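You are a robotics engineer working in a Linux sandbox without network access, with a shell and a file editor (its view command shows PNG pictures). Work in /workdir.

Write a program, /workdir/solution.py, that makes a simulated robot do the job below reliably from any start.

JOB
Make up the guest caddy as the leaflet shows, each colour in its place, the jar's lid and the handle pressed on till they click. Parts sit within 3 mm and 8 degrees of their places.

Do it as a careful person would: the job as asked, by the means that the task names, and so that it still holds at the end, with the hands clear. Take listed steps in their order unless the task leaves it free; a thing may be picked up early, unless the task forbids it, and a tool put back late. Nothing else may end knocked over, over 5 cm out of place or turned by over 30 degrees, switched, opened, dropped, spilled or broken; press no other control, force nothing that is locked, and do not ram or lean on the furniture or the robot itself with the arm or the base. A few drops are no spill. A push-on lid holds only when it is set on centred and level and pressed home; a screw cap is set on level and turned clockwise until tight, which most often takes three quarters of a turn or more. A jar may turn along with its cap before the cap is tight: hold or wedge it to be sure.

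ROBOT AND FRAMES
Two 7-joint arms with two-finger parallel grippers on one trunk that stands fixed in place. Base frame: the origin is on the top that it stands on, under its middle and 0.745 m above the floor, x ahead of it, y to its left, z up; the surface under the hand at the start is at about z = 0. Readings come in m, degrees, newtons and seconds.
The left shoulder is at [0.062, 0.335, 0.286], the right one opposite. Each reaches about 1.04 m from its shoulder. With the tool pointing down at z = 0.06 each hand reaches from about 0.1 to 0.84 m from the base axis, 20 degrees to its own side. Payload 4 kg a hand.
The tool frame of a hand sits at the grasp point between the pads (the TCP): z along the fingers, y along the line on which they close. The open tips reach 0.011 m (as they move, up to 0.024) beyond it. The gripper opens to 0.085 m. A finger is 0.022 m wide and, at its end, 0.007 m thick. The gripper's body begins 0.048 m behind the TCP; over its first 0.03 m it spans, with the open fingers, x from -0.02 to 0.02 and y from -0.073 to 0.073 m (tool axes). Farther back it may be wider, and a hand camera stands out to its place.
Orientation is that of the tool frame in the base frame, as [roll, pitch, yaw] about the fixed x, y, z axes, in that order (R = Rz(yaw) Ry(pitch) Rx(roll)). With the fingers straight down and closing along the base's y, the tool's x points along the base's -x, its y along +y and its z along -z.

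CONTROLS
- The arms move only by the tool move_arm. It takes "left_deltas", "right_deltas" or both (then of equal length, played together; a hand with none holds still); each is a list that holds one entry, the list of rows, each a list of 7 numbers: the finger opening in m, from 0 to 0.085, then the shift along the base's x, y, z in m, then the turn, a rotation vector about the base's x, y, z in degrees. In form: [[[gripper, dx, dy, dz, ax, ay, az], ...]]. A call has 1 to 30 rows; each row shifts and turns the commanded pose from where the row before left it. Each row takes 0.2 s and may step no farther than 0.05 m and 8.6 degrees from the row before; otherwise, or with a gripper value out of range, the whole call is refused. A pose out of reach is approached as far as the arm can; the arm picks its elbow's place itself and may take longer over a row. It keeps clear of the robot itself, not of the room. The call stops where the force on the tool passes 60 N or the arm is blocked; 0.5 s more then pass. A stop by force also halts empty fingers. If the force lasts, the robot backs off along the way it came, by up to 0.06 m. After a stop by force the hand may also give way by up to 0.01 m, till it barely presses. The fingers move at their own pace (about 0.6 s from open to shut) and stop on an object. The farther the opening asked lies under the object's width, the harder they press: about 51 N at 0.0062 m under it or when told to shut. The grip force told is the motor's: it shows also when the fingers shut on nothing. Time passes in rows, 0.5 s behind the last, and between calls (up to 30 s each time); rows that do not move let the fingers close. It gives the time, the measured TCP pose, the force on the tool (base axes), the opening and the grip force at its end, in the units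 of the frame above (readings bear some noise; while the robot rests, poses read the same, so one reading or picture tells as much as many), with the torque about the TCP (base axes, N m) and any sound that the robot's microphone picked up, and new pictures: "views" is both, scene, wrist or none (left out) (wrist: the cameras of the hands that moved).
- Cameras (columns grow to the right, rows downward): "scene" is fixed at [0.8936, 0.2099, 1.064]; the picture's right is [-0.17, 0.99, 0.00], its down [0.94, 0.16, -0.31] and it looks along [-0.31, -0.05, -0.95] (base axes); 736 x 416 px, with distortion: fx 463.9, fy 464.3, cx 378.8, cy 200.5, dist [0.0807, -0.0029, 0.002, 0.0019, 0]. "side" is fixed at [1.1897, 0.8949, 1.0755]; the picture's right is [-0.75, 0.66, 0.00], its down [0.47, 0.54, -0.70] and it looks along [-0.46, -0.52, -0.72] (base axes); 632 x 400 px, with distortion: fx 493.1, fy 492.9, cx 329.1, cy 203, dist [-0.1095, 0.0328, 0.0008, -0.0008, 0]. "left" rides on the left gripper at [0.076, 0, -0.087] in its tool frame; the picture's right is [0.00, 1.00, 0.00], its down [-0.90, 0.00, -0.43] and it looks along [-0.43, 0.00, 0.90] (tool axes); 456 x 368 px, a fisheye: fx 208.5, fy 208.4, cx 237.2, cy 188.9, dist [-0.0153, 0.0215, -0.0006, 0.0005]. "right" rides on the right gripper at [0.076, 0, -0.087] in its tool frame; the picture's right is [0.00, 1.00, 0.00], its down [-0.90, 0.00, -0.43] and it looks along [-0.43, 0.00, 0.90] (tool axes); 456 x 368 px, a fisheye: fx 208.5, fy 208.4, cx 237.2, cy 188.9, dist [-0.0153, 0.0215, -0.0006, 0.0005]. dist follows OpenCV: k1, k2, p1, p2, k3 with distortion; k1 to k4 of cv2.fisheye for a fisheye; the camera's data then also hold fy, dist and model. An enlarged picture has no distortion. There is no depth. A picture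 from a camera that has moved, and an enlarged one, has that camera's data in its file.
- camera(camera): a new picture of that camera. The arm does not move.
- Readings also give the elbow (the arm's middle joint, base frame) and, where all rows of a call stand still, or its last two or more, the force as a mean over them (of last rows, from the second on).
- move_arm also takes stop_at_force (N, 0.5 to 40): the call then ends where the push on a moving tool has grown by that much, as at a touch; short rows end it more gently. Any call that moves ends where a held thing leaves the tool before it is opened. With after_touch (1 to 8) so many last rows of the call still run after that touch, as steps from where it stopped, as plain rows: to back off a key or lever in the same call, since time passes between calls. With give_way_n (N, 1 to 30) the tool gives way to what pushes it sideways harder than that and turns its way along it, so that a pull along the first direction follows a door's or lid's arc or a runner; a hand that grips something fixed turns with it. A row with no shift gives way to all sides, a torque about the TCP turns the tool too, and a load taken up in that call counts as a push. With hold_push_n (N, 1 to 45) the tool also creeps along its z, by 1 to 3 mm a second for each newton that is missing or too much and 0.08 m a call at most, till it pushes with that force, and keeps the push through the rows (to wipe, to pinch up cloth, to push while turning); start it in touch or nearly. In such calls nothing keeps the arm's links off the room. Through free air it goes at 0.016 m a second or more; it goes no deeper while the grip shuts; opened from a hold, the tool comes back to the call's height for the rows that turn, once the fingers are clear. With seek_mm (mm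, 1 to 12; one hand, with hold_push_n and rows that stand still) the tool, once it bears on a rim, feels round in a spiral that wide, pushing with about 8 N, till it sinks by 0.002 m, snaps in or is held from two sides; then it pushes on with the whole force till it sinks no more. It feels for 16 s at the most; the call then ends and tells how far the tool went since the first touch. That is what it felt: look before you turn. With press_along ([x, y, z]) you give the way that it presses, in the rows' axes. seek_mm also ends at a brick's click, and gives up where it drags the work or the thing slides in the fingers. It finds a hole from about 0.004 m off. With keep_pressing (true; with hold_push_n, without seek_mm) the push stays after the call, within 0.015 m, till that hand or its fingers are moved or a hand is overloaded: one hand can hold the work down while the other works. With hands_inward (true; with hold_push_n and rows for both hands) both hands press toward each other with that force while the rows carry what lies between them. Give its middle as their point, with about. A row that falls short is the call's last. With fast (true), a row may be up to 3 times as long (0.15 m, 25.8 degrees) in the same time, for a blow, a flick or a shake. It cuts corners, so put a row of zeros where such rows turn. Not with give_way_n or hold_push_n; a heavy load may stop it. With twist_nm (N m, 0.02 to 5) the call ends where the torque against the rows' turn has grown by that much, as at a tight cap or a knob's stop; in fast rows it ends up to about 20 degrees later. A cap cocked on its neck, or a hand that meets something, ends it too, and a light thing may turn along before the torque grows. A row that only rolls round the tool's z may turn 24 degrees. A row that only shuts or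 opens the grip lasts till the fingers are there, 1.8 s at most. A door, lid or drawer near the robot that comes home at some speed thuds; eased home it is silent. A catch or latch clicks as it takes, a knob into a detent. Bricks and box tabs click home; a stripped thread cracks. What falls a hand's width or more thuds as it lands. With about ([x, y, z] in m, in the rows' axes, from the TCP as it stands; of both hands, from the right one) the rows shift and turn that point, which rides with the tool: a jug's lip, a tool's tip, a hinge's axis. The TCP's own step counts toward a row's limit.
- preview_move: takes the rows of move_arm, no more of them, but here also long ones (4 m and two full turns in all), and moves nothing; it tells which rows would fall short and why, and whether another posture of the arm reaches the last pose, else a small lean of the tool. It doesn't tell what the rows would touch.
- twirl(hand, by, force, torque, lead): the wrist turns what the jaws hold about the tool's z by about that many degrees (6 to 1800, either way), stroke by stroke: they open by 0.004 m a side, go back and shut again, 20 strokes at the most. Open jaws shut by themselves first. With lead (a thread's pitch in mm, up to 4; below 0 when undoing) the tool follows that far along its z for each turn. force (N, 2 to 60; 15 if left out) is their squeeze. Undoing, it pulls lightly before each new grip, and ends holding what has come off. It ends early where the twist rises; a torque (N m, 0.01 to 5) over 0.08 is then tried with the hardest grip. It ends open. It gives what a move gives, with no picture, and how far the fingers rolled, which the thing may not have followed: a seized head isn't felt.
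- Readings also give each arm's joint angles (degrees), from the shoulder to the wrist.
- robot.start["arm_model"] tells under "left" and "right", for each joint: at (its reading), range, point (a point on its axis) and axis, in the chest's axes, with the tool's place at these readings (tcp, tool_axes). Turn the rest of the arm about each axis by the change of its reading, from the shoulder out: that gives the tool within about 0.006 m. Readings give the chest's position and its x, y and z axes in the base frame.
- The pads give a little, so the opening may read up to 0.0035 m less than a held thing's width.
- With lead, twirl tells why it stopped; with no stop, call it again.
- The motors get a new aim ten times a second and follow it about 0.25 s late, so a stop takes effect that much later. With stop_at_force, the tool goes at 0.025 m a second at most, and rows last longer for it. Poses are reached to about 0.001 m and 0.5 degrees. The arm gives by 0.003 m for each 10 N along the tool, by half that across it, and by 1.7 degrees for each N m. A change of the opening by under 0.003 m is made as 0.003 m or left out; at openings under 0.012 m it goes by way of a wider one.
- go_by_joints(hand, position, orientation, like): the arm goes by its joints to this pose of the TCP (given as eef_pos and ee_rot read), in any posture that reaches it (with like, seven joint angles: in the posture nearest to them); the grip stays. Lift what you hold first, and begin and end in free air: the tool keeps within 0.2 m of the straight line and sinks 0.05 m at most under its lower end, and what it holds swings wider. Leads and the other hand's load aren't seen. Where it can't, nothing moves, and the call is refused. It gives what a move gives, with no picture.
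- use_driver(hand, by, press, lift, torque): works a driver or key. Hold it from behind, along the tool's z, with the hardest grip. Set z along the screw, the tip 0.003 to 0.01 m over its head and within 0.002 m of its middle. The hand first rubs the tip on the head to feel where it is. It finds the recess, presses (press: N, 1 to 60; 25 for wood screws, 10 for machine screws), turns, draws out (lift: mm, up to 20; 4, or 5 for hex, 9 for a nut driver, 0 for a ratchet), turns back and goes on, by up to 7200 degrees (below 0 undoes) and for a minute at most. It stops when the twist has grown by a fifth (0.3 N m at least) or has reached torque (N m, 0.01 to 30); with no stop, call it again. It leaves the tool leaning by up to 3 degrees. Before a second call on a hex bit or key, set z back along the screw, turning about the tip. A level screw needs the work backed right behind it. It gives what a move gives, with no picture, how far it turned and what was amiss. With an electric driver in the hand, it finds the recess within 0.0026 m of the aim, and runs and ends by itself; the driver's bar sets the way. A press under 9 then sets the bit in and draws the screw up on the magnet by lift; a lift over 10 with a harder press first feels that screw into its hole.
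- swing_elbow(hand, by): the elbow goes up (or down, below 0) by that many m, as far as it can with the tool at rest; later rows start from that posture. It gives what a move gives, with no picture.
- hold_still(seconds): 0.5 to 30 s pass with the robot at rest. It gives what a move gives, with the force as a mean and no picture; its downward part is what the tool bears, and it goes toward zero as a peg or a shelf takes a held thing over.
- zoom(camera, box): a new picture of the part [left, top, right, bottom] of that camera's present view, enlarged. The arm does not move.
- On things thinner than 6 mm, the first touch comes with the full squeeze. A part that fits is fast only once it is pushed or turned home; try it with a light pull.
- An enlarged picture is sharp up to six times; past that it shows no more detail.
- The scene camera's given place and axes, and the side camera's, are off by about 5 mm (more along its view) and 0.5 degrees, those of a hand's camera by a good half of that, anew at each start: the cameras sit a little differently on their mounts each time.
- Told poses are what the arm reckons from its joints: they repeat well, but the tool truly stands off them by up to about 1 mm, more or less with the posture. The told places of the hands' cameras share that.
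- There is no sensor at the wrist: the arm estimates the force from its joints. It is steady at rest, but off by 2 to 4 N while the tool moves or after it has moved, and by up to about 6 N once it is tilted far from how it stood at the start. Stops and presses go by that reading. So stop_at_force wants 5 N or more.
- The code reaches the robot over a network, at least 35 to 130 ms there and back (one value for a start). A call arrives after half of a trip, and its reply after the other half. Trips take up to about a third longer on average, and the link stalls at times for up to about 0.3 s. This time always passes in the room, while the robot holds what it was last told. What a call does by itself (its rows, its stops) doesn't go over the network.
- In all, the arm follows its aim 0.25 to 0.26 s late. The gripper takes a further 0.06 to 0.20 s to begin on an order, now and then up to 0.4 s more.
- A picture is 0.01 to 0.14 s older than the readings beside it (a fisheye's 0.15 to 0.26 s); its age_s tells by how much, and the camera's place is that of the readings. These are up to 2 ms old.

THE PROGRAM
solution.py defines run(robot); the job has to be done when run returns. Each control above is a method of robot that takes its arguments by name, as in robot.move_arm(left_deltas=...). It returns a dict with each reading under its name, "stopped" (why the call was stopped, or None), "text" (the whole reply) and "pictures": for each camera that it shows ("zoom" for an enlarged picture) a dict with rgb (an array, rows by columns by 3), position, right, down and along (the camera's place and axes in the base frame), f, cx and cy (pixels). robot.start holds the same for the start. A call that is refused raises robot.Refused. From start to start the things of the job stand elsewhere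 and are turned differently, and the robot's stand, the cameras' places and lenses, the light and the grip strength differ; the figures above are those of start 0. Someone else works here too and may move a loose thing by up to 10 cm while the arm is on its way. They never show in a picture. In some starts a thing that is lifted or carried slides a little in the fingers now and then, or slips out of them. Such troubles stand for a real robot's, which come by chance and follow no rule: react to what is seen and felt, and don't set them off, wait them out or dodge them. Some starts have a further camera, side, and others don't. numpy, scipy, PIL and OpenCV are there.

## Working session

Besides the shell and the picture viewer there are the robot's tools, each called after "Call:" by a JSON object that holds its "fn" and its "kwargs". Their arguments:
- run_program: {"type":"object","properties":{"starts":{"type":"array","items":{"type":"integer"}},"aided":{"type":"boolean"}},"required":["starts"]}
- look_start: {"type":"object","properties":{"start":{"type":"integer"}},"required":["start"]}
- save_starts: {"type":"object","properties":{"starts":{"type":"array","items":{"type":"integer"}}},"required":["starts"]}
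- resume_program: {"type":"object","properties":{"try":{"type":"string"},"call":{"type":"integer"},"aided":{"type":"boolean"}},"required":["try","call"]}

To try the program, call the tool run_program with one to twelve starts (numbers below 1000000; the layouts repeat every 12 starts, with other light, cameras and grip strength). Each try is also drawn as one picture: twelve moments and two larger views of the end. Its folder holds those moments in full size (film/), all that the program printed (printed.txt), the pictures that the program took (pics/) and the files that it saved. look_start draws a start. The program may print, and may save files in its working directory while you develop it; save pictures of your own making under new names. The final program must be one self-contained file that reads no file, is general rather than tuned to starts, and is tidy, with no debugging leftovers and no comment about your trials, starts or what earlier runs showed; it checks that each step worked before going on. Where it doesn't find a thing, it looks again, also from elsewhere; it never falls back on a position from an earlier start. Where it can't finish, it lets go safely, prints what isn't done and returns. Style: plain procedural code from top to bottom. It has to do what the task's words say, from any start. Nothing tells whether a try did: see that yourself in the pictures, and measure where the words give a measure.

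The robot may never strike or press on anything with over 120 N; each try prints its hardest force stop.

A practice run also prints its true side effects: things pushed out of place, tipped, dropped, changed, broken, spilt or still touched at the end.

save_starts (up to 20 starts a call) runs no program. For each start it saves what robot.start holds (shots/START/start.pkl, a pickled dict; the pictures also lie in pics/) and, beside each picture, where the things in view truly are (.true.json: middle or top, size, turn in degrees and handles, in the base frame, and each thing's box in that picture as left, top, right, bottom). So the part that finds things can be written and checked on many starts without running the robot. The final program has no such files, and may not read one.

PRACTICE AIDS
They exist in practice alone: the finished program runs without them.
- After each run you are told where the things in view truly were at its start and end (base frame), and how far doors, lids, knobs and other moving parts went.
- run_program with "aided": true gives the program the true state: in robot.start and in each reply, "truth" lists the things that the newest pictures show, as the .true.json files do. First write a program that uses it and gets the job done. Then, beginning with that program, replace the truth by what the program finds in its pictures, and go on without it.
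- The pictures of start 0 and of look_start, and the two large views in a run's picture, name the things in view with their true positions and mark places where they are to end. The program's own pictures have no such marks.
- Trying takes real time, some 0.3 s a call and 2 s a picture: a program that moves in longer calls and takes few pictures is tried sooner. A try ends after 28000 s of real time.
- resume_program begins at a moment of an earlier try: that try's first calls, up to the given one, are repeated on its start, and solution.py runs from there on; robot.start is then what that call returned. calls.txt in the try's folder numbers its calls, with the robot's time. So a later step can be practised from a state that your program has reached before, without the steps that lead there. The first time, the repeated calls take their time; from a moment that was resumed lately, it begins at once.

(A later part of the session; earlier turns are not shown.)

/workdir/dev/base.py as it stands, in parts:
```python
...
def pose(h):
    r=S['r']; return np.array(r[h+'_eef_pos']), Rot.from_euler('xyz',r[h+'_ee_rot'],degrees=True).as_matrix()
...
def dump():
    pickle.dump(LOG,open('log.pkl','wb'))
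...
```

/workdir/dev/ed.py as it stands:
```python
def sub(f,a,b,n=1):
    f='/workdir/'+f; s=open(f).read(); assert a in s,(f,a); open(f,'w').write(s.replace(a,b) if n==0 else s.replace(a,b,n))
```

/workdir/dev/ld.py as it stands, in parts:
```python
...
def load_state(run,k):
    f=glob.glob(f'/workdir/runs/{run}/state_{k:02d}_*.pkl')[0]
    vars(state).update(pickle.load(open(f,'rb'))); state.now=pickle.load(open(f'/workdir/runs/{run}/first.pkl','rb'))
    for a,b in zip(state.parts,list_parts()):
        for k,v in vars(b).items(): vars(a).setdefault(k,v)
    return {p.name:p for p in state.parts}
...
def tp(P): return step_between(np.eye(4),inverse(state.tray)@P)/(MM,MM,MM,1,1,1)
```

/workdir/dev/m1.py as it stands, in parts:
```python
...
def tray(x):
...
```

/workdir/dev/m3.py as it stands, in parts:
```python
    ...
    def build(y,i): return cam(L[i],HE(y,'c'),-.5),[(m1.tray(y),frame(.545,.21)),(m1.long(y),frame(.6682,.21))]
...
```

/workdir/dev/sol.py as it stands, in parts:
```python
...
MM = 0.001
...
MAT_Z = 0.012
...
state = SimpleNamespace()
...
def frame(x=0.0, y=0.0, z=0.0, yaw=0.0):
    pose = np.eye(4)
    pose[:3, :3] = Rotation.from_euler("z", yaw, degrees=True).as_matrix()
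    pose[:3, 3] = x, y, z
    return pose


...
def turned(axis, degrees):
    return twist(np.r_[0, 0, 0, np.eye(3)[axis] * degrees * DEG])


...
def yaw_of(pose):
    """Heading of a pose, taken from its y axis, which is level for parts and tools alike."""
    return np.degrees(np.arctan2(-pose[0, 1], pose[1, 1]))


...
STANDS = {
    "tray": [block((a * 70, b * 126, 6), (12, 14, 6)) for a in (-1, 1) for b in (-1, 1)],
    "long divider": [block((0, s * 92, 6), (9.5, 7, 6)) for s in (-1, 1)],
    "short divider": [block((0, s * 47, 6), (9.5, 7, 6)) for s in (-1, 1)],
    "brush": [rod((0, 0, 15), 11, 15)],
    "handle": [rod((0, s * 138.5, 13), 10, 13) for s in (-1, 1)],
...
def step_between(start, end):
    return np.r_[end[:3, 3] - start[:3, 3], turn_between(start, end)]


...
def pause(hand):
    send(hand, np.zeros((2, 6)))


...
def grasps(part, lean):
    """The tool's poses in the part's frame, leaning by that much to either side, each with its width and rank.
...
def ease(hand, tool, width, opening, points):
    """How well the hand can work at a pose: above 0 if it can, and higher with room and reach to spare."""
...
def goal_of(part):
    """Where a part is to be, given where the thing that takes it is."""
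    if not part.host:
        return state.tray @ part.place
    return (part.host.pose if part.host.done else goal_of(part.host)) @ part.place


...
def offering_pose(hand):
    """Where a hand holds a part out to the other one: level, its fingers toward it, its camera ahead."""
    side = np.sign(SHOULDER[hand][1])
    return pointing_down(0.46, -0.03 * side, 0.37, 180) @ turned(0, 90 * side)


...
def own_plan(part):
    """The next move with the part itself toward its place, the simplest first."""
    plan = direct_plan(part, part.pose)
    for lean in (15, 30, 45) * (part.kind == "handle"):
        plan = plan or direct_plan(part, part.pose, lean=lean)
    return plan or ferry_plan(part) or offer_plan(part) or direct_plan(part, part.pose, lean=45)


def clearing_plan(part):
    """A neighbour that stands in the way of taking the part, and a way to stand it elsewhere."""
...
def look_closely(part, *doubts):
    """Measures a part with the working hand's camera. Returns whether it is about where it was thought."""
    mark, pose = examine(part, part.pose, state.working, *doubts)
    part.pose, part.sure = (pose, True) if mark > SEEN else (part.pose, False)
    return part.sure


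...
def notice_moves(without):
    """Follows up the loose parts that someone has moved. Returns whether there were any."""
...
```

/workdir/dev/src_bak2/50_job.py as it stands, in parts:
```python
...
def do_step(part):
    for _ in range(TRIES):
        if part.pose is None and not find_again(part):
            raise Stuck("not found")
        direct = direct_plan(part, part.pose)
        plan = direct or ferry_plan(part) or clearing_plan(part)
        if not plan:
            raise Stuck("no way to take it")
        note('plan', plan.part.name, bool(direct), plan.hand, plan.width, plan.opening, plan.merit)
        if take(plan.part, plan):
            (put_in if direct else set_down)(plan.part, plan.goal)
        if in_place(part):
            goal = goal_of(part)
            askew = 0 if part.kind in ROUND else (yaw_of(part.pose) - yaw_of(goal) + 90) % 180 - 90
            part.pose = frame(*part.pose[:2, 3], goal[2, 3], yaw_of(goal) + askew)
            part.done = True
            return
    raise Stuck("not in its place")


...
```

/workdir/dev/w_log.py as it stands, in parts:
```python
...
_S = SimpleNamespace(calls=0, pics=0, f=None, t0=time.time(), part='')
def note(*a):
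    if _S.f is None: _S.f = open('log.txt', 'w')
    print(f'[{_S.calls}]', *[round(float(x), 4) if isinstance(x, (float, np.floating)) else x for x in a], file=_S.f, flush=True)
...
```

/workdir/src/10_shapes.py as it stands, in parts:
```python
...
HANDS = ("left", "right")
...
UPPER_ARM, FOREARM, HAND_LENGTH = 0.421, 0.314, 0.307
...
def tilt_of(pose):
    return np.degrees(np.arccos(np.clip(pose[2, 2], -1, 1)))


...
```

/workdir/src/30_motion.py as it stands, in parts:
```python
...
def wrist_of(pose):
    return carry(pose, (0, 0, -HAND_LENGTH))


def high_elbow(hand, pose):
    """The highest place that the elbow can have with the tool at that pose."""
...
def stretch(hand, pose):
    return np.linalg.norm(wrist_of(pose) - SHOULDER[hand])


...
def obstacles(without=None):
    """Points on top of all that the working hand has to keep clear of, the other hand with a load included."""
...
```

```bash
cd /workdir && cat src/50_job.py; cat dev/w_log.py; cat dev/mk.sh dev/build.py dev/sm.py
```

```text
# ---------------------------------------------------------------- taking and putting

# How far the jaws are told to close under a part's width (mm); cartons and soap bear less.
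SQUEEZE = {"carton": 1.45, "soap": 2, "bottle": 3.5}
# How far above its place a part's underside is when it is just clear of what takes it (mm).
ENTRY = {"long divider": 26, "short divider": 34, "bottle block": 34, "brush block": 34, "dish": 34, "bottle": 44,
         "brush": 44, "jar": 44, "lid": 8, "soap": 6, "carton": 70, "handle": 28}
CLICKS = ("lid", "handle")
TRIES = 14


def overhang(part, tool, opening):
    """How far the part reaches up between the fingers, from their tips."""
    return tip_of(opening) - carry(inverse(tool) @ part.pose, frame_points(SHAPES[part.kind]))[:, 2].min()


def feels(hand, part):
    return width_of(hand) > 2.5 * MM and state.now[hand + "_finger_force"] > (0.8 if part.kind == "carton" else 3)


def close_on(hand, part, width):
    """Shuts the jaws on the part. A carton is only just squeezed, and more only if it is not felt."""
    for more in np.arange(0, 3.1, 0.5) if part.kind == "carton" else [0]:
        if more:
            set_opening(hand, width + 4 * MM)
        set_opening(hand, width - (SQUEEZE.get(part.kind, 7) + more) * MM)
        note('grip', width_of(hand) / MM, state.now[hand + '_finger_force'])
        if feels(hand, part):
            return -4.5 * MM < width_of(hand) - width < 1.5 * MM
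    return False


def grip(plan):
    """Measures the part from close by and shuts the jaws on it. Returns whether the hand has it."""
    hand, part = plan.hand, plan.part
    use(hand)
    planned = part.pose @ plan.grasp
    over = overhang(part, planned, plan.width)
    state.opening[hand] = plan.opening
    travel(hand, backed(planned, over + 0.035))
    pause(hand)
    if not look_closely(part, (6, 6, 3, 1.5, 1.5, 25 if part.kind == "brush" else 4), (25, 25, 4, 3, 3, 20)):
        return False
    if part.stand is not None and np.linalg.norm((part.pose - part.stand)[:3, 3]) < 0.006 and tilt_of(part.pose) < 3:
        part.stand = frame(*part.pose[:2, 3], MAT_Z, yaw_of(part.pose))
    grasp = part.pose @ plan.grasp
    if np.abs(step_between(planned, grasp) / (4 * MM, 4 * MM, 4 * MM, 4, 4, 4)).max() > 1:
        return False
    if not part.hand and notice_moves(part):
        return False
    follow(hand, [backed(grasp, over + 0.008)])
    settle(hand, backed(grasp, over + 0.008), 0.4)
    stop = creep(hand, grasp[:3, 3] - tool_pose(hand)[:3, 3], 7)
    miss = step_between(np.eye(4), inverse(grasp) @ tool_pose(hand))
    if stop and miss[2] < -2 * MM or not close_on(hand, part, plan.width):
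        set_opening(hand, plan.opening)
        draw(hand, -(over + 0.02) * grasp[:3, 2])
        part.sure = False
        return False
    part.hand, part.width = hand, plan.width
    part.in_hand = inverse(plan.grasp @ stepped(np.eye(4), miss * (1, 0, 1, 0, 1, 0)))
    return True


def still_held(part):
    """Whether the hand still has the part; if not, it is taken to lie somewhere under the hand."""
    if part.hand and not feels(part.hand, part):
        part.pose, part.hand, part.sure = tool_pose(part.hand) @ part.in_hand, None, False
        note('LOST', part.name, step_between(np.eye(4), inverse(state.tray) @ part.pose) / (MM, MM, MM, 1, 1, 1))
    return part.hand is not None


def let_go(part):
    """Opens the jaws, draws the hand off the part and measures where that has come to stand."""
    hand, tool = part.hand, tool_pose(part.hand)
    part.pose, part.hand = tool @ part.in_hand, None
    set_opening(hand, release_opening(part.width))
    draw(hand, -(overhang(part, tool, part.width) + 0.03) * tool[:3, 2])
    pause(hand)
    look_closely(part, (1.2, 1.2, 1.2, 1, 1, 1), (4, 4, 8, 3, 3, 4))


def put(part, goal, final):
    """Brings the held part over the goal, lines it up by sight and lowers it. It stays in the hand if that fails."""
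    hand, turn = part.hand, inverse(goal_of(part)) @ goal
    entry = ENTRY[part.kind] * MM if final else 0.03 if part.stand is not None else 0.008
    travel(hand, raised(goal @ inverse(part.in_hand), entry + 0.022))
    for attempt in range(3):
        pause(hand)
        if not still_held(part) or measure_in_hand(part) > 14:
            return
        if final:
            measure_host(part)
            goal = goal_of(part) @ turn
        tool = goal @ inverse(part.in_hand)
        settle(hand, raised(tool, entry + 0.008), 0.25 if entry > 0.01 or final else 0.8)
        creep(hand, -UP * (tool_pose(hand)[2, 3] - tool[2, 3] + 1.8 * MM), 7 if final else 5)
        short = tool_pose(hand)[2, 3] - tool[2, 3]
        if final and "divider" in part.kind and 0.8 * MM < short < 16.3 * MM:
            note('put', part.name, 'short', short / MM)
            creep(hand, -UP * (short + 5 * MM), 16)
            short = min(tool_pose(hand)[2, 3] - tool[2, 3], 0)
        note('put', part.name, 'short', short / MM, 'off', step_between(tool, tool_pose(hand)) / (MM, MM, MM, 1, 1, 1), state.now[hand + '_force'])
        if not still_held(part):
            return
        if short < (9 if part.kind in CLICKS or attempt or not final else 3) * MM:
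            return let_go(part)
        draw(hand, UP * (entry + 0.015 - short))


def put_aside(part):
    """Gets the held part out of the hand: upright on a rest if it can, else as it hangs, down onto free mat."""
    hand = part.hand
    for _ in range(2):
        way = SimpleNamespace(part=part, pose=tool_pose(hand) @ part.in_hand, hand=hand, grasp=inverse(part.in_hand),
                              width=part.width, rank=0, taking=10)
        spins = symmetries("bottle" if part.kind == "brush" else part.kind)
        plan = next(filter(None, (best_plan([way], [rest @ turn for turn in spins], "rest") for rest in rests(part))), None)
        if plan:
            put(part, plan.goal, False)
        if not part.hand:
            return
    tools = [pointing_down(*spot_[:2, 3], 0.16, bearing(hand, spot_[:3, 3]) - 180) for spot_ in free_spots(part)]
    tools = [tool for tool in tools if reaches(hand, tool)]
    if tools:
        travel(hand, tools[0])
    creep(hand, -UP * min(0.3, tool_pose(hand)[2, 3] - MAT_Z - tip_of(part.width) - 2 * MM), 5)
    let_go(part)


def hand_over(part):
    """Holds the part out upright for the other hand, which takes it from above. Returns that hand's plan, or None."""
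    giver = part.hand
    taker, offering = HANDS[giver == "left"], offering_pose(giver)
    upright = pointing_down(*offering[:3, 3], 180)
    travel(giver, upright)
    follow(giver, [offering])
    pause(giver)
    for _ in range(4):
        if not still_held(part):
            break
        measure_in_hand(part)
        part.pose = tool_pose(giver) @ part.in_hand
        use(taker)
        plan = ferry_plan(part, [taker]) or direct_plan(part, part.pose, [taker])
        note('plan over', plan and (plan.purpose, plan.merit, plan.grasp[:3, 3]))
        if plan and grip(plan):
            set_opening(giver, 0.055)
            draw(giver, -0.05 * offering[:3, 2])
            follow(giver, [backed(offering, 0.25), frame(*-0.3 * offering[:3, 2]) @ upright])
            state.working = giver
            use(taker)
            return plan
    if state.working == taker:
        travel(taker, parking_pose(taker))
    state.working = giver
    follow(giver, [upright])
    return None


def carry_out(plan):
    """Takes the plan's part and puts it where the plan says. The hand is empty afterward."""
    part = plan.part
    if not grip(plan):
        return
    state.clicks = 0
    draw(plan.hand, 0.04 * UP)
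    if still_held(part) and plan.purpose == "offer":
        plan = hand_over(part)
    if still_held(part) and plan:
        put(part, plan.goal, plan.purpose == "place")
    if still_held(part):
        put_aside(part)


def press_home(part):
    """Presses on the part's middle with shut fingers, harder and harder, till it clicks or bottoms out.

    The arm yields outward as it pushes, so each step takes that back, and it leaves the way it came.
    """
    hand = state.working
    top = carry(part.pose, (0, 0, sum(bounds(SHAPES[part.kind]))[2]))
    tool = pointing_down(*top[:2], top[2] + tip_of(0), yaw_of(tool_pose(hand)))
    state.opening[hand] = 0
    follow(hand, [raised(tool, 0.03)])
    pause(hand)
    settle(hand, raised(tool, 0.008), 0.5)
    idle = np.array(state.now[hand + "_force"])
    creep(hand, -0.012 * UP, 5)
    outward = np.array([np.cos(bearing(hand, top) * DEG), np.sin(bearing(hand, top) * DEG)])
    steps = []
    while len(steps) < 22:
        force = state.now[hand + "_force"] - idle
        note('press', force, step_between(tool, tool_pose(hand)) / (MM, MM, MM, 1, 1, 1), state.clicks)
        if force[2] > (30 if part.kind not in CLICKS else 8 if state.clicks else 52):
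            break
        back = top[:2] - tool_pose(hand)[:2, 3] + 0.15 * MM * force[:2] - 0.8 * MM * outward
        steps.append(np.r_[np.clip(back, -2.5 * MM, 2.5 * MM), -2.2 * MM, 0, 0, 0])
        if send(hand, [steps[-1], np.zeros(6)]):
            break
    send(hand, [-step for step in steps[::-1]] + [np.r_[0.005 * UP, 0, 0, 0]] * 5)
    set_opening(hand, OPEN)
    look_closely(part, (3, 3, 4, 2, 2, 1), (3, 3, 16, 4, 4, 1))


def seat(part):
    """Presses home a part that sits at its place and needs it. Returns whether the part is now as it should be."""
    if part.kind in CLICKS:
        if in_place(part, 8):
            press_home(part)
            return state.clicks > 0
        return False
    if "divider" in part.kind and not in_place(part) and in_place(part, 16):
        press_home(part)
    return in_place(part, 2.6)


def do_step(part):
    """Puts one part in its place; where it takes that, by way of a rest or after clearing a neighbour."""
    for _ in range(TRIES):
        for other in state.parts:
            if not other.sure or other is part and part.pose is None:
                find_again(other)
        if part.pose is None:
            raise Stuck(f"the {part.name} was not found")
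        if not seat(part):
            plan = own_plan(part) or clearing_plan(part)
            if not plan:
                raise Stuck(f"there is no way to take the {part.name}")
            note('plan', plan.part.name, plan.purpose, plan.hand, plan.width, plan.opening, plan.merit)
            carry_out(plan)
            continue
        goal = goal_of(part)
        askew = 0 if part.kind in ROUND else (yaw_of(part.pose) - yaw_of(goal) + 90) % 180 - 90
        note('PLACE', part.name, True, step_between(goal, part.pose)[:3] / MM, 'in tray', (inverse(state.tray) @ part.pose)[:3, 3] / MM)
        part.pose, part.done = frame(*part.pose[:2, 3], goal[2, 3], yaw_of(goal) + askew), True
        return
    raise Stuck(f"the {part.name} does not go into its place")


# ---------------------------------------------------------------- the job

def list_parts():
    """The parts in the leaflet's order, each with its place in the tray or in the part that takes it."""
    parts = {}
    for name, kind, colour, host, x, y, z, yaw in (
            ("long divider", "long divider", "pine", None, 0, 0, FLOOR, 0),
            ("left short divider", "short divider", "pine", None, 0, -33.2, FLOOR, 90),
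            ("right short divider", "short divider", "pine", None, 0, 33.2, FLOOR, 90),
            ("left bottle block", "bottle block", "brown", None, -33.75, -79, FLOOR, 0),
            ("right bottle block", "bottle block", "brown", None, -33.75, 79, FLOOR, 0),
            ("toothbrush block", "brush block", "slate", None, -33.75, 0, FLOOR, 0),
            ("soap dish", "dish", "white", None, 33.75, -79, FLOOR, 0),
            ("green bottle", "bottle", "green", "left bottle block", 0, -19.75, 0, 0),
            ("yellow bottle", "bottle", "yellow", "left bottle block", 0, 19.75, 0, 0),
            ("blue bottle", "bottle", "blue", "right bottle block", 0, -19.75, 0, 0),
            ("pink bottle", "bottle", "pink", "right bottle block", 0, 19.75, 0, 0),
            ("teal toothbrush", "brush", "teal", "toothbrush block", 0, -15, 0, 0),
            ("red toothbrush", "brush", "red", "toothbrush block", 0, 15, 0, 0),
            ("jar", "jar", "speckled", None, 33.75, 0, FLOOR, 0),
            ("soap", "soap", "lavender", "soap dish", 0, 0, 38, 0),
            ("jar's lid", "lid", "bamboo", "jar", 0, 0, 52.3, 0),
            ("orange carton", "carton", "orange", None, 33.75, 58, FLOOR, 0),
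            ("white carton", "carton", "white", None, 33.75, 100, FLOOR, 0),
            ("handle", "handle", "bamboo", None, 0, 0, 8, 0)):
        parts[name] = SimpleNamespace(name=name, kind=kind, colour=colour, host=parts.get(host), pose=None, stand=None,
                                      hand=None, sure=True, done=False, place=frame(x * MM, y * MM, z * MM, yaw))
    return list(parts.values())


def begin(robot):
    state.robot, state.now, state.working, state.clicks = robot, dict(robot.start), None, 0
    state.opening = {hand: OPEN for hand in HANDS}
    state.mount = {camera: np.eye(4) for camera in robot.start["pictures"]}
    state.seat = {hand: inverse(tool_pose(hand)) @ told_pose(robot.start["pictures"][hand]) for hand in HANDS}
    state.mat_tints, state.least_height = {}, 0.16
    state.parts = list_parts()


def survey():
    """Parks the hands, finds the tray, trues the cameras on it and finds the parts."""
    for hand in HANDS:
        start, park = tool_pose(hand), parking_pose(hand)
        park[:3, :3] = start[:3, :3]
        follow(hand, [raised(start, max(0, park[2, 3] - start[2, 3])), park])
    state.tray = spot_tray(look("scene"))[0]
    seen = see_tray("scene")[0]
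    state.tray = frame(*seen[:2, 3], MAT_Z, yaw_of(seen))
    for hand in HANDS[::-1]:
        use(hand)
        if not true_hand_camera(hand):
            raise Stuck("the tray was not found")
    use(None)
    true_fixed_camera("scene")
    views = far_views(*TABLE)
    for part in state.parts[-1:] + state.parts[:-1]:
        mark, pose = search(part, views, *TABLE)
        part.pose = pose if mark > SEEN else None
        note('found', part.name, mark, part.pose is not None and (inverse(state.tray) @ part.pose)[:3, 3] / MM)
    for part in state.parts:
        if part.pose is None:
            find_again(part)
    for kind in ("short divider", "bottle block"):
        first, second = [part for part in state.parts if part.kind == kind]
        if first.pose is not None and second.pose is not None and (inverse(state.tray) @ (first.pose - second.pose))[1, 3] > 0:
            first.pose, second.pose = second.pose, first.pose
    for part in state.parts:
        if part.kind in STANDS and part.pose is not None and tilt_of(part.pose) < 10:
            part.stand = frame(*part.pose[:2, 3], MAT_Z, yaw_of(part.pose))
    state.least_height = MAT_Z + 0.02


def run(robot):
    begin(robot)
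    try:
        survey()
        for part in state.parts:
            do_step(part)
    except (Stuck, robot.Refused) as trouble:
        print("Stopped:", trouble)
        print("Not done:", ", ".join(part.name for part in state.parts if not part.done))
    use(None)
import sys, os, pickle, time, traceback
sys.path.insert(0, '/workdir/dev')
import dbg
cv2.setNumThreads(1)
np.set_printoptions(precision=2, suppress=True, linewidth=200)
_S = SimpleNamespace(calls=0, pics=0, f=None, t0=time.time(), part='')
def note(*a):
    if _S.f is None: _S.f = open('log.txt', 'w')
    print(f'[{_S.calls}]', *[round(float(x), 4) if isinstance(x, (float, np.floating)) else x for x in a], file=_S.f, flush=True)
_KNOWN = ('time', 'left', 'right', 'chest')
class _Proxy:
    def __init__(s, r): s.r = r; s.start = r.start; s.Refused = r.Refused
    def __getattr__(s, n):
        def call(**k):
            o = getattr(s.r, n)(**k); _S.calls += 1
            if n not in ('zoom', 'camera', 'preview_move'):
                extra = [l for l in o['text'].split('\n') if not l.startswith(_KNOWN)]
                extra = [l.split('; the commanded')[0].replace('the force on the tool changed by as much as was asked', 'touch') for l in extra]
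                if extra: note('  !', n, extra)
                for h in HANDS:
                    if hasattr(state, 'tray'):
                        e = np.array(o[h + '_elbow']); p = np.eye(4); p[:3, :3] = Rotation.from_euler('xyz', o[h + '_ee_rot'], degrees=True).as_matrix(); p[:3, 3] = o[h + '_eef_pos']
                        t = np.linspace(0, 1, 15)[:, None]; pts = np.vstack([SHOULDER[h] + t * (e - SHOULDER[h]), e + t * (wrist_of(p) - e)])
                        d = cKDTree(leaflet_points()[:3600]).query(pts)[0].min()
                        if d < .075: note('  arm near leaflet', h, d, o[h + '_joint angles'])
            return o
        return call
_fit = fit
def fit(shape, pose, views, doubt, axes=None, cover=()):
    T, s = _fit(shape, pose, views, doubt, axes, cover)
    if len(views) == 1 and (sys._getframe(2).f_code.co_name != 'search' or state.working):
        name = [k for k, v in SHAPES.items() if v is shape] or ['?']
        who = sys._getframe(1).f_code.co_name
        who = sys._getframe(3).f_code.co_name if who == 'judge' else who
        os.makedirs('fits', exist_ok=True); _S.pics += 1
        me = SimpleNamespace(outline=outline, carry=carry, inverse=inverse, in_sight=in_sight, project=project)
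        cv2.imwrite(f'fits/{_S.pics:03d}.jpg', dbg.draw(me, views[0], [(shape, T)], 1, cover)[:, :, ::-1])
        v = views[0]; pickle.dump((name[0], pose, {**vars(v), 'soft': None, 'lens': {**v.lens, 'rgb': cv2.imencode('.png', np.asarray(v.lens['rgb']))[1]}}, doubt, axes, cover, T), open(f'fits/{_S.pics:03d}.pkl', 'wb'))
        d = step_between(np.eye(4), inverse(axes) @ T @ inverse(pose) @ axes) if axes is not None else step_between(inverse(state.tray) @ pose, inverse(state.tray) @ T)
        note('   fit', _S.pics, who, name[0], round(s, 2), d / (MM, MM, MM, 1, 1, 1))
    return T, s
_step = do_step
def do_step(part):
    if not RESUME or state.parts.index(part) >= int(RESUME.split('state_')[1][:2]): pickle.dump({k: v for k, v in vars(state).items() if k not in ('robot', 'now')}, open(f'state_{state.parts.index(part):02d}_call{_S.calls}.pkl', 'wb'))
    if RESUME and state.parts.index(part) < int(RESUME.split('state_')[1][:2]): return
    if state.parts.index(part) >= STOP: raise Stuck('stop')
    note('STEP', part.name, 't', state.now['time'], 'real', round(time.time() - _S.t0))
    _step(part)
_in = in_place
def in_place(part, *a):
    r = _in(part, *a)
    if part.pose is not None:
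        d = step_between(part.place, inverse(part.host.pose if part.host else state.tray) @ part.pose) / (MM, MM, MM, 1, 1, 1)
        if np.abs(d[:3]).max() < 25: note('PLACE', part.name, r, d)
    return r
STOP = 99
RESUME = None
_run = run
def run(robot):
    global survey
    if RESUME:
        saved = pickle.load(open(RESUME, 'rb'))
        first = pickle.load(open(os.path.dirname(RESUME) + '/first.pkl', 'rb'))
        now = dict(robot.start); p = _Proxy(robot); p.start = first; _S.calls = int(RESUME.split('call')[1][:-4]); pickle.dump(first, open('first.pkl', 'wb'))
        def survey():
            fresh = state.parts
            vars(state).update(saved); state.now = first | now
            for a, b in zip(state.parts, fresh):
                a.place = b.place
                for k, v in vars(b).items(): vars(a).setdefault(k, v)
    else:
        p = _Proxy(robot); pickle.dump(dict(robot.start), open('first.pkl', 'wb'))
    try: _run(p)
    except Exception:
        note(traceback.format_exc()); raise
    finally: note('END real', round(time.time() - _S.t0))
#!/bin/bash
# mk.sh [python statements appended]
cd /workdir; python3 dev/build.py log; for a in "$@"; do echo "$a" >> solution.py; done; python3 -m pyflakes solution.py 2>/dev/null | grep -v redefinition | head; python3 -c "import ast;ast.parse(open('solution.py').read())"
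import glob,sys
def source(): return ''.join(open(f).read() for f in sorted(glob.glob('/workdir/src/*.py'))).rstrip('\n')+'\n'
if __name__=='__main__':
    s=source()
    open('/workdir/dev/sol.py','w').write(s)
    for w in sys.argv[1:]: s+='\n\n'+open(f'/workdir/dev/w_{w}.py').read()
    open('/workdir/solution.py','w').write(s)
import sys,re,glob,numpy as np
def nums(l): return np.array([float(x) for x in re.findall(r'-?\d+\.?\d*(?:e-?\d+)?',l[l.rfind('['):])])
for pat in sys.argv[1:]:
  for d in sorted(glob.glob('/workdir/runs/'+pat+'*'),key=lambda s:(s.split('_start')[0],int(s.split('start')[-1]))):
    try: L=open(d+'/log.txt').read().split('\n')
    except Exception: continue
    out=[];step='';places=[];press=None;last=0;npl=0
    for l in L:
        l=re.sub(r'\s+',' ',l); t=l.split(' ',1)[-1]; show=False
        if t.startswith('STEP'): step=t[5:].split(' t ')[0]; npl=0
        elif t.startswith('plan'): npl+=1; show=npl>2 or (npl==2 and lastdirect); lastdirect='True' in t
        elif t.startswith('fit'):
            w=t.split(); s=float(t[:t.find('[')].split()[-1]); v=nums(t)
            if w[2] in('true_hand_camera','see_tray'): show=s<.65
            elif w[2]=='take': show=s<.72 or np.abs(v[:3]).max()>4.5 or np.abs(v[3:5]).max()>2
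            else: show=s<.7 or np.abs(v[:3]).max()>2 or np.abs(v[3:]).max()>2
        elif t.startswith('PLACE'):
            v=nums(t); show='False' in t or np.abs(v[:2]).max()>2; places.append(v[:3])
        elif t.startswith('put'): show=not(-2.2<float(t.split('short ')[-1].split()[0])<2.6)
        elif t.startswith('press'): last=nums(t[:t.find(']')+1])[2]
        elif t.startswith('!'):
            show='touch' not in t and 'snap' not in t
            if 'snap' in t: out.append(f'   snap {step} after {last} N')
        elif t.startswith('found'): show='False' in t
        elif t.startswith('grip'): show='carton' in step and not 1.5<float(t.split()[-1])<7
        elif t.startswith('swing'): show=float(t.split()[1])-float(t.split()[2])>.03 and step!=''
        elif t.startswith('search'): show=step!='' or float(t[:t.find('[')].split()[-1])<.75
        elif t.startswith(('ease','before')): pass
        elif t.strip(): show=True
        if show: out.append(f'   <{step}> '+l[:190])
    P=np.array(places) if places else np.zeros((1,3))
    print(d.split('/')[-1],'placed',len(places),'mean',P.mean(0).round(1),'max',np.abs(P).max(0).round(1),open(d+'/printed.txt').read().strip()[:200]); print('\n'.join(out[:int(__import__('os').environ.get('N',30))]))
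```

```bash
cd /workdir/dev && cat t_plan.py t_survey.py ld.py sv.py dbg.py fits.py rf.py ed.py; ls ../runs | tail -15; ls ../runs/019_start12 | head -40; df -h /workdir | tail -1
```

```text
from sv import *
import sys
cv2.setNumThreads(1)
for s in map(int,sys.argv[1:]):
    V=setup(s); views=[v for v in V if v.camera=='scene'][1:4]; state.parts=list_parts(); state.stands=[]; state.working=None; t0=time.time()
    try: poses=pickle.load(open(f'poses{s}.pkl','rb'))
    except Exception:
        for p in state.parts[-1:]+state.parts[:-1]: p.pose=search(p,views,*TABLE)
        for kind in ("short divider", "bottle block"):
            first, second = [part for part in state.parts if part.kind == kind]
            if second.pose is not None and (inverse(state.tray) @ (first.pose - second.pose))[1, 3] > 0: first.pose, second.pose = second.pose, first.pose
        poses=[p.pose for p in state.parts]; pickle.dump(poses,open(f'poses{s}.pkl','wb'))
        TT=truth(s)
        for p in state.parts:
            d=[np.linalg.norm((p.pose-T)[:3,3])*1e3 for a,b,T in TT if (a,b)==(p.kind,p.colour)] if p.pose is not None else [999]
            if d and min(d)>5: print('  off',p.name,min(d))
    for p,q in zip(state.parts,poses): p.pose=q
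    state.stands=[(STANDS['tray'],state.tray)]+[(STANDS[p.kind],p.pose) for p in state.parts if p.kind in STANDS and p.pose is not None]
    print('start',s,round(time.time()-t0),end=': '); t0=time.time()
    for p in state.parts:
        if p.pose is None: print('MISSING',p.name); continue
        a=direct_plan(p,p.pose)
        if not a:
            f=ferry_plan(p)
            if not f: c=clearing_plan(p); print('CLEAR',c and c.part.name,end=' '); c and setattr(c.part,'pose',c.goal); f=None; a=direct_plan(p,p.pose); f=None if a else ferry_plan(p)
            if f: print(f'[{f.hand[0]} lean{np.degrees(np.arccos(-f.grasp[2,2])):.0f} {f.merit:.1f} {np.round((inverse(state.tray)@f.goal)[:2,3]*1e3)}]',end=''); a=direct_plan(p,f.goal)
        print(p.name[:3]+p.name[-2:],f'{a.hand[0]}{a.width*1e3:.0f}:{a.merit:.0f}' if a else 'NONE',end=' ')
        if a: state.working=a.hand
        p.pose=goal_of(p); p.done=True
    print(round(time.time()-t0),flush=True)
from ld import *
import os
cv2.setNumThreads(1)
for run in sys.argv[1:]:
    d='../runs/'+run; P=load_state(run,0); t0=time.time()
    tiles=[f for f in sorted(glob.glob(d+'/pics/*zoom.json')) if json.load(open(f))['position'][2]>.8][2:5]
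    V=[load_view(run,os.path.basename(f)[:-5],'scene') for f in tiles]
    true={n:p.pose for n,p in P.items()}
    if true['teal toothbrush'] is None: true['teal toothbrush']=state.tray@frame(-.121,.346)
    for p in P.values(): p.pose=None
    out=[]
    for p in state.parts[-1:]+state.parts[:-1]:
        if true[p.name] is None or tilt_of(true[p.name])>20: continue
        twins=[true[q.name] for q in state.parts if (q.kind,q.colour)==(p.kind,p.colour) and q.pose is None and true[q.name] is not None]
        C=spot(p,V,*TABLE,np.eye(4),4)
        k=[i for i,(r,s) in enumerate(C) if min(np.linalg.norm((r-T)[:2,3]) for T in twins)<.008]
        if not k: out.append(f'{p.name}: MISS')
        else:
            q,m=judge(p,C[k[0]][0],V,(6,6,3,0,0,6))
            if k[0]>0 or m<.7: out.append(f'{p.name}: rank {k[0]} {C[k[0]][1]:.2f} mark {m:.2f}')
        p.pose=true[p.name]
    print(run,round(time.time()-t0),out,flush=True)
from sol import *
import sol,pickle,glob,sys,json,dbg,time
np.set_printoptions(precision=2,suppress=True,linewidth=200)
sol.note=lambda *a:print(*a)
def load_state(run,k):
    f=glob.glob(f'/workdir/runs/{run}/state_{k:02d}_*.pkl')[0]
    vars(state).update(pickle.load(open(f,'rb'))); state.now=pickle.load(open(f'/workdir/runs/{run}/first.pkl','rb'))
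    for a,b in zip(state.parts,list_parts()):
        for k,v in vars(b).items(): vars(a).setdefault(k,v)
    return {p.name:p for p in state.parts}
def load_view(run,name,camera,width=0.085):
    pic=json.load(open(f'/workdir/runs/{run}/pics/{name}.json')); pic['rgb']=cv2.imread(f'/workdir/runs/{run}/pics/{name}.png')[:,:,::-1].copy()
    v=make_view(camera,pic)
    v.hands=[(gripper_shape(width),v.told@inverse(state.seat[camera]),camera)] if camera in HANDS else []
    return v
def tp(P): return step_between(np.eye(4),inverse(state.tray)@P)/(MM,MM,MM,1,1,1)
from sol import *
import sol,pickle,glob,time
from dbg import *
from truth import things
def load(s):
    f=sorted(glob.glob(f'/workdir/runs/*_start{s}/survey.pkl'))[-1]
    V,T=pickle.load(open(f,'rb'))
    for v in V: v.soft=cv2.GaussianBlur(16*np.sqrt(np.asarray(v.lens['rgb'],np.float32)+8),(0,0),.8)
    state.tray=T
    return V
SS=[0,1,2,3,4,5,6,7,8,9,11]
NAME={'long divider':('long divider','pine'),'short divider':('short divider','pine'),'bottle block':('bottle block','brown'),'toothbrush block':('brush block','slate'),'soap dish':('dish','white'),'lavender soap':('soap','lavender'),'travel shampoo bottle':('bottle','green'),'travel conditioner bottle':('bottle','yellow'),'travel body wash bottle':('bottle','blue'),'travel lotion bottle':('bottle','pink'),'travel toothbrush':('brush','teal'),'bath cap carton':('carton','orange'),'nail kit carton':('carton','white')}
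def truth(s):
    out=[]
    for t in things(s):
        k,c=NAME[t['name']]; P=frame(*t['centre'][:2],t['foot_top_z'][0],t['yaw']-90)
        if k=='brush' and carry(inverse(state.tray),P[:3,3])[1]>.37: c='red'
        out.append((k,c,P))
    return out
def setup(s):
    V=load(s); state.parts=[]; state.mat_tints={}
    for v in V: note_mat_colour(v)
    return V
KINDS=[('handle','bamboo'),('long divider','pine'),('short divider','pine'),('short divider','pine'),('bottle block','brown'),('bottle block','brown'),('brush block','slate'),('dish','white'),('soap','lavender'),('bottle','green'),('bottle','yellow'),('bottle','blue'),('bottle','pink'),('brush','teal'),('brush','red'),('carton','orange'),('carton','white'),('jar','speckled'),('lid','bamboo')]
import sys; sys.path.insert(0,'/workdir/dev')
import numpy as np, cv2, pickle
from mont import mont
np.set_printoptions(precision=4,suppress=True,linewidth=170)
def draw(S,view,items,k=2,cover=(),col=(255,0,0)):
    im=cv2.resize(np.asarray(view.lens['rgb']),None,fx=k,fy=k,interpolation=cv2.INTER_CUBIC)
    for shape,T in items:
        P,D=S.outline(shape,S.carry(S.inverse(T),view.pose[:3,3]),0.0012);P=S.carry(T,P)
        P=P[S.in_sight(view,P,[(shape,T),*cover])]
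        for u,v in S.project(view.lens,view.pose,P):
            x,y=int(round((u+.5)*k-.5)),int(round((v+.5)*k-.5))
            im[max(y,0):y+1+(k>1),max(x,0):x+1+(k>1)]=col
    return im
import sys,cv2,glob
from mont import mont
d=sorted(glob.glob('/workdir/runs/'+sys.argv[1]))[-1]; ids=[]
for a in sys.argv[2:]:
    ids+=list(range(int(a.split('-')[0]),int(a.split('-')[-1])+1))
ims=[cv2.imread(f'{d}/fits/{i:03d}.jpg') for i in ids]; ids=[i for i,m in zip(ids,ims) if m is not None]
ims=[m if m.shape[1]<=456 else cv2.resize(m,None,fx=456/m.shape[1],fy=456/m.shape[1],interpolation=cv2.INTER_AREA) for m in ims if m is not None]
mont(ims,'/workdir/dev/a.png',min(4,len(ims)),ids,bgr=True)
from sol import *
import sol,pickle,glob,sys,dbg
np.set_printoptions(precision=2,suppress=True,linewidth=200)
def loadfit(run,i):
    name,pose,v,doubt,axes,cover,T=pickle.load(open(f'/workdir/runs/{run}/fits/{i:03d}.pkl','rb'))
    v=SimpleNamespace(**v); v.lens['rgb']=cv2.imdecode(v.lens['rgb'],1); v.soft=cv2.GaussianBlur(16*np.sqrt(np.asarray(v.lens['rgb'],np.float32)+8),(0,0),.8)
    return SimpleNamespace(name=name,pose=pose,view=v,doubt=doubt,axes=axes,cover=cover,T=T)
def scaled(shape,k):
    return [(p[0],*[x*k if not isinstance(x,int) else x for x in p[1:]]) for p in shape]
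def rel(F,T):
    A=F.axes if F.axes is not None else frame(*F.pose[:3,3])
    return step_between(inverse(A)@F.pose,inverse(A)@T)/(MM,MM,MM,1,1,1)
def sub(f,a,b,n=1):
    f='/workdir/'+f; s=open(f).read(); assert a in s,(f,a); open(f,'w').write(s.replace(a,b) if n==0 else s.replace(a,b,n))
016_start4
017_start4
018_start6
019_start12
019_start13
019_start14
019_start15
019_start16
019_start17
019_start18
019_start19
019_start20
019_start21
019_start22
019_start23
calls.txt
film
film.png
first.pkl
fits
log.txt
pics
printed.txt
solution.py
state_00_call77.pkl
state_01_call105.pkl
state_02_call130.pkl
/dev/vda        252G  3.6G   78G   5% /
```

```bash
cd /workdir/dev && cat > e1.py <<'E'
from ed import sub
sub('src/40_plan.py','@ turned(0, 90 * side)','@ turned(0, -90 * side)')
sub('src/50_job.py','''    pause(hand)
    if not look_closely(part, (6, 6, 3,''','''    pause(hand)
    moved = not part.hand and notice_moves(part)
    if not look_closely(part, (6, 6, 3,''')
sub('src/50_job.py','''    if np.abs(step_between(planned, grasp) / (4 * MM, 4 * MM, 4 * MM, 4, 4, 4)).max() > 1:
        return False
    if not part.hand and notice_moves(part):
        return False
''','''    if moved or np.abs(step_between(planned, grasp) / (4 * MM, 4 * MM, 4 * MM, 4, 4, 4)).max() > 1:
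        return False
''')
sub('src/50_job.py','''        part.pose, part.done = frame(*part.pose[:2, 3], goal[2, 3], yaw_of(goal) + askew), True
''','''        part.pose = frame(*part.pose[:2, 3], goal[2, 3], yaw_of(goal) + askew)
        part.done = part.sure = True
''')
f='dev/w_log.py'
s=open('/workdir/'+f).read()
a=s.index('_in = in_place'); b=s.index('STOP = 99')
s=s[:a]+'''def dump(tag, part, views, *rest):
    _S.dumps = getattr(_S, 'dumps', 0) + 1
    V = [{**vars(v), 'soft': None, 'lens': {**v.lens, 'rgb': cv2.imencode('.png', np.asarray(v.lens['rgb']))[1]}} for v in views]
    pickle.dump(({k: v for k, v in vars(state).items() if k not in ('robot', 'now')}, part.name, V, rest), open(f'{tag}_{_S.dumps}.pkl', 'wb'))
    note('dump', tag, _S.dumps, part.name)
'''+s[b:]
s=s.replace('''    if len(views) == 1 and (sys._getframe(2).f_code.co_name != 'search' or state.working):
''','''    chain = []; fr = sys._getframe(1)
    while fr and len(chain) < 8: chain.append(fr.f_code.co_name); fr = fr.f_back
    chain = [c for c in chain if c not in ('judge', 'examine', 'look_closely', '<genexpr>', '<listcomp>', 'best_of')]
    if len(views) == 1 and chain[0] not in ('search', 'notice_moves'):
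''').replace('''        who = sys._getframe(1).f_code.co_name
        who = sys._getframe(3).f_code.co_name if who == 'judge' else who
''','''        who = chain[0]
''')
open('/workdir/'+f,'w').write(s)
E
python3 e1.py
cat > names.py <<'E'
import ast,builtins,sys,symtable
src=open(sys.argv[1]).read(); top=symtable.symtable(src,'s','exec')
g={s.get_name() for s in top.get_symbols() if s.is_assigned() or s.is_imported() or s.is_namespace()}|set(dir(builtins))
used=set()
def walk(t):
    for s in t.get_symbols():
        if s.is_referenced() and (s.is_global() or t is top):
            used.add(s.get_name())
            if s.get_name() not in g: print('undefined',s.get_name(),'in',t.get_name())
    for c in t.get_children(): walk(c)
walk(top)
if len(sys.argv)>2: print('unused',[n for n in g-used-set(dir(builtins))])
E
cat > mk.sh <<'E'
#!/bin/bash
# mk.sh [python statements appended]; env W = extra wrappers
cd /workdir; python3 dev/build.py log $W; for a in "$@"; do echo "$a" >> solution.py; done; python3 dev/names.py solution.py
E
./mk.sh; python3 names.py sol.py 1
cat > t_plan.py <<'E'
from ld import *
cv2.setNumThreads(1)
sol.note=lambda *a:None
for run in sys.argv[1:]:
    P=load_state(run,0); state.working=None; t0=time.time(); print(run,end=': ')
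    if P['teal toothbrush'].pose is None: P['teal toothbrush'].pose=state.tray@frame(-.121,.346)
    for p in state.parts:
        if p.kind in STANDS and p.pose is not None: p.stand=frame(*p.pose[:2,3],MAT_Z,yaw_of(p.pose))
    worst=0
    for p in state.parts:
        if p.pose is None: print('MISSING',p.name); continue
        for k in range(4):
            t1=time.time(); a=own_plan(p) or clearing_plan(p); worst=max(worst,time.time()-t1)
            if not a: print('NONE',p.name,end=' '); break
            state.working=a.hand; a.part.pose=a.goal
            if a.purpose=='place': print(p.name[:3]+p.name[-2:],f'{a.hand[0]}{a.width*1e3:.0f}:{a.merit:.0f}',end=' '); break
            print(f'[{a.part.name if a.part is not p else ""} {a.hand[0]} lean{np.degrees(np.arccos(-a.grasp[2,2])):.0f} {a.merit:.0f}]',end='')
        p.pose=goal_of(p); p.done=True
    print('t',round(time.time()-t0),'worst',round(worst),flush=True)
E
(python3 t_plan.py 019_start{12,13,14,15,16,17} > p1.txt 2>&1 & python3 t_plan.py 019_start{18,19,20,21,22,23} > p2.txt 2>&1; wait); cat p1.txt p2.txt
```

```text
undefined note in search
undefined dump in look_round
undefined note in find_again
undefined note in notice_moves
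undefined note in close_on
undefined note in still_held
undefined note in put
undefined note in hand_over
undefined note in press_home
undefined note in do_step
undefined note in survey
unused ['run']
019_start12: loner l6:15 lefer l6:13 riger l6:15 lefck l58:16 rigck l58:16 toock l58:16 [ r lean0 13]soash l82:13 grele r27:15 yelle l27:14 [ r lean0 15]blule l27:15 pinle l27:15 teash l9:14 redsh l9:14 jarar l56:14 [ r lean0 14]soaap l40:15 jarid l55:15 oraon l55:16 whion l55:16 hanle l18:15 t 7 worst 2
019_start13: loner l6:15 lefer l6:13 riger l6:15 lefck l58:15 rigck l58:16 [ r lean0 15]toock l58:15 [ r lean0 14]soash l82:13 grele r27:15 yelle l27:15 blule l27:16 pinle l27:15 teash l9:16 redsh l9:16 jarar l56:14 [ r lean0 14]soaap l40:15 jarid l55:15 oraon l55:16 whion l55:16 hanle l18:15 t 5 worst 1
019_start14: loner r6:15 lefer r6:14 riger l6:14 lefck l58:16 rigck l58:10 toock l58:16 soash l82:14 grele l27:15 [ l lean15 15]yelle l27:16 blule l27:16 pinle l27:16 teash l9:16 redsh l9:15 jarar l56:14 soaap r40:15 jarid l55:14 [ l lean15 13]oraon l55:16 whion l55:16 hanle l18:15 t 6 worst 2
019_start15: loner l6:15 lefer l6:14 riger l6:14 lefck l58:16 rigck l58:16 toock l58:16 soash l82:13 grele r27:15 yelle l27:15 blule l27:15 [ r lean0 15]pinle l27:15 teash l9:16 redsh l9:16 jarar l56:14 [ r lean0 14]soaap l40:15 jarid l55:15 oraon l55:16 whion l55:15 hanle l18:15 t 6 worst 1
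019_start16: loner l6:15 lefer l6:14 riger l6:7 lefck l58:16 rigck l58:16 toock l58:15 soash l82:14 [ l lean15 16]grele l27:16 yelle l27:16 [ r lean0 15]blule l27:15 pinle l27:15 teash l9:16 redsh l9:16 jarar l56:14 [ r lean0 14]soaap l40:15 jarid l55:15 oraon l55:16 whion l55:15 hanle l18:15 t 8 worst 2
019_start17: loner r6:15 lefer r6:15 riger l6:14 lefck l58:16 rigck l58:16 toock l58:16 soash l82:14 grele l27:15 yelle l22:14 blule l27:16 [ l lean15 15]pinle l27:16 teash l9:16 redsh l9:15 jarar l56:14 soaap r40:15 NONE jar's lid oraon l55:15 whion l55:16 hanle l18:15 t 10 worst 5
019_start18: loner r6:15 lefer r6:14 riger l6:13 lefck l58:16 rigck l58:16 [ l lean0 15]toock l58:16 [ l lean0 14]soash l82:13 grele l27:16 yelle l27:15 blule l27:15 pinle l27:16 teash l9:16 redsh l9:14 jarar l56:14 soaap r40:15 NONE jar's lid oraon l55:15 whion l55:14 hanle l18:15 t 31 worst 27
019_start19: loner l6:15 lefer l6:14 riger l6:15 lefck l58:16 [ l lean15 14]rigck l58:15 [ r lean0 14]toock l58:13 soash l82:14 grele r27:15 yelle l27:15 blule l27:15 pinle l27:15 teash l9:14 redsh l9:14 jarar l56:14 [ r lean0 14]soaap l40:15 jarid l55:16 oraon l55:15 whion l55:15 hanle l18:15 t 5 worst 1
/workdir/dev/t_plan.py:17: RuntimeWarning: invalid value encountered in arccos
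  print(f'[{a.part.name if a.part is not p else ""} {a.hand[0]} lean{np.degrees(np.arccos(-a.grasp[2,2])):.0f} {a.merit:.0f}]',end='')
019_start20: loner l6:15 lefer l6:13 riger l6:14 lefck l58:16 rigck l58:16 toock l58:16 soash l82:14 grele r27:14 yelle l27:15 blule l27:16 [ r leannan 15]pinle l27:15 teash l9:16 redsh l9:16 jarar l56:14 [ r lean0 14]soaap l40:15 jarid l55:16 oraon l55:16 whion l55:15 hanle l18:15 t 5 worst 1
019_start21: loner l6:15 lefer l6:14 riger l6:13 lefck l58:16 rigck l58:16 toock l58:15 soash l82:14 grele r27:15 yelle l27:15 [ l lean45 15]blule l27:16 [ r lean0 15]pinle l27:15 teash l9:16 redsh l9:16 jarar l56:14 [ r lean0 14]soaap l40:15 jarid l55:15 oraon l55:15 whion l55:15 hanle l18:15 t 8 worst 2
019_start22: loner l6:15 lefer l6:14 riger l6:15 lefck l58:16 rigck l58:16 toock l58:16 soash l82:14 grele r27:15 yelle l27:14 blule l27:15 pinle l27:15 teash l9:16 redsh l9:16 jarar l56:14 [ r lean0 14]soaap l40:15 jarid l55:15 oraon l55:16 whion l55:16 hanle l18:15 t 4 worst 1
019_start23: loner l6:15 lefer r6:13 riger l6:15 lefck l58:16 rigck l58:16 toock l58:15 soash l82:13 grele r27:15 yelle l27:15 blule l27:15 pinle l27:15 teash l9:16 redsh l9:16 jarar l56:14 [ r lean0 14]soaap l40:15 jarid l55:15 oraon l55:16 whion l55:16 hanle l18:15 t 4 worst 1
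```

```bash
cd /workdir/dev && cat > t2.py <<'E'
from ld import *
for run in ('019_start17','019_start18'):
    P=load_state(run,0); print([ (n[:8],round(tp(p.pose)[2],1), round(tilt_of(p.pose),1)) for n,p in P.items() if p.pose is not None]); print(tp(P["jar's lid"].pose))
E
python3 t2.py
```

```text
[('long div', np.float64(0.2), np.float64(0.1)), ('left sho', np.float64(-0.1), np.float64(0.3)), ('right sh', np.float64(-0.2), np.float64(0.3)), ('left bot', np.float64(-0.0), np.float64(0.1)), ('right bo', np.float64(-0.6), np.float64(0.4)), ('toothbru', np.float64(-0.1), np.float64(0.1)), ('soap dis', np.float64(-0.5), np.float64(0.7)), ('green bo', np.float64(-0.4), np.float64(0.2)), ('yellow b', np.float64(-0.5), np.float64(0.1)), ('blue bot', np.float64(-0.5), np.float64(0.2)), ('pink bot', np.float64(-0.3), np.float64(0.3)), ('teal too', np.float64(0.2), np.float64(0.2)), ('red toot', np.float64(0.1), np.float64(0.1)), ('jar', np.float64(-1.1), np.float64(0.3)), ('soap', np.float64(-0.1), np.float64(0.1)), ("jar's li", np.float64(-0.0), np.float64(0.0)), ('orange c', np.float64(-0.4), np.float64(0.2)), ('white ca', np.float64(0.1), np.float64(0.1)), ('handle', np.float64(-0.5), np.float64(0.3))]
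[136.55 225.    -0.04  -0.03  -0.04  -0.  ]
[('long div', np.float64(0.1), np.float64(0.1)), ('left sho', np.float64(-0.0), np.float64(0.1)), ('right sh', np.float64(-0.0), np.float64(0.3)), ('left bot', np.float64(-0.2), np.float64(0.3)), ('right bo', np.float64(-0.4), np.float64(0.6)), ('toothbru', np.float64(0.1), np.float64(0.1)), ('soap dis', np.float64(-0.7), np.float64(0.5)), ('green bo', np.float64(-0.5), np.float64(0.2)), ('yellow b', np.float64(-0.2), np.float64(0.4)), ('blue bot', np.float64(-0.5), np.float64(0.2)), ('pink bot', np.float64(0.0), np.float64(0.3)), ('red toot', np.float64(0.1), np.float64(0.4)), ('jar', np.float64(-0.7), np.float64(0.3)), ('soap', np.float64(-0.7), np.float64(0.2)), ("jar's li", np.float64(0.7), np.float64(0.3)), ('orange c', np.float64(0.3), np.float64(0.4)), ('white ca', np.float64(0.1), np.float64(0.3)), ('handle', np.float64(-0.1), np.float64(0.1))]
[136.48 333.51   0.67   0.21  -0.24  -0.  ]
```

```bash
cd /workdir/dev && cat > t2.py <<'E'
from ld import *
for run in ('019_start17','019_start18'):
    P=load_state(run,0); state.working=None
    for p in state.parts[:15]: p.pose=goal_of(p); p.done=True
    p=P["jar's lid"]; pts=obstacles(p); print(p.pose[:3,3], state.tray[:3,3])
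    for h in HANDS:
        print(h,[round(ease(h,p.pose@g,w,w+.013,pts),1) for g,w,r in grasps(p,0)][::3], stretch(h,p.pose@next(grasps(p,0))[0]))
        print('  goal',[round(ease(h,goal_of(p)@g,w,w+.005,pts),1) for g,w,r in grasps(p,0)][::3])
        t=p.pose@next(grasps(p,0))[0]; print((wrist_of(t) - high_elbow(h, t)) @ t[:3, :3] / FOREARM)
E
python3 t2.py
```

```text
[0.75 0.08 0.01] [0.5  0.01 0.01]
left [-1.0, -1.0, -1.0, -1.0, -1.0, -1.0, -1.0, -1.0] 0.7405156333411541
  goal [-1.0, np.float64(7.3), np.float64(-6.3), np.float64(7.9), np.float64(8.0), np.float64(8.0), np.float64(-6.3), np.float64(7.6)]
[-0.92  0.41 -0.08]
right [-1.0, -1.0, -1.0, -1.0, -1.0, -1.0, -1.0, -1.0] 0.8062867516563113
  goal [np.float64(7.9), np.float64(7.3), -1.0, np.float64(7.6), np.float64(7.9), np.float64(8.0), np.float64(-6.3), np.float64(7.9)]
[-0.28  1.09 -0.08]
[0.79 0.18 0.01] [0.46 0.05 0.01]
left [-1.0, -1.0, -1.0, -1.0, -1.0, -1.0, -1.0, -1.0] 0.7481092215006311
  goal [-1.0, np.float64(7.3), np.float64(-6.4), np.float64(7.9), np.float64(8.0), np.float64(8.0), np.float64(-6.4), np.float64(7.6)]
[-0.85  0.56 -0.07]
right [-1.0, -1.0, -1.0, -1.0, -1.0, -1.0, -1.0, -1.0] 0.8983596023142335
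  goal [np.float64(7.9), np.float64(7.4), -1.0, np.float64(7.5), np.float64(7.9), np.float64(8.0), np.float64(-6.4), np.float64(8.0)]
[-0.21  1.27 -0.08]
```

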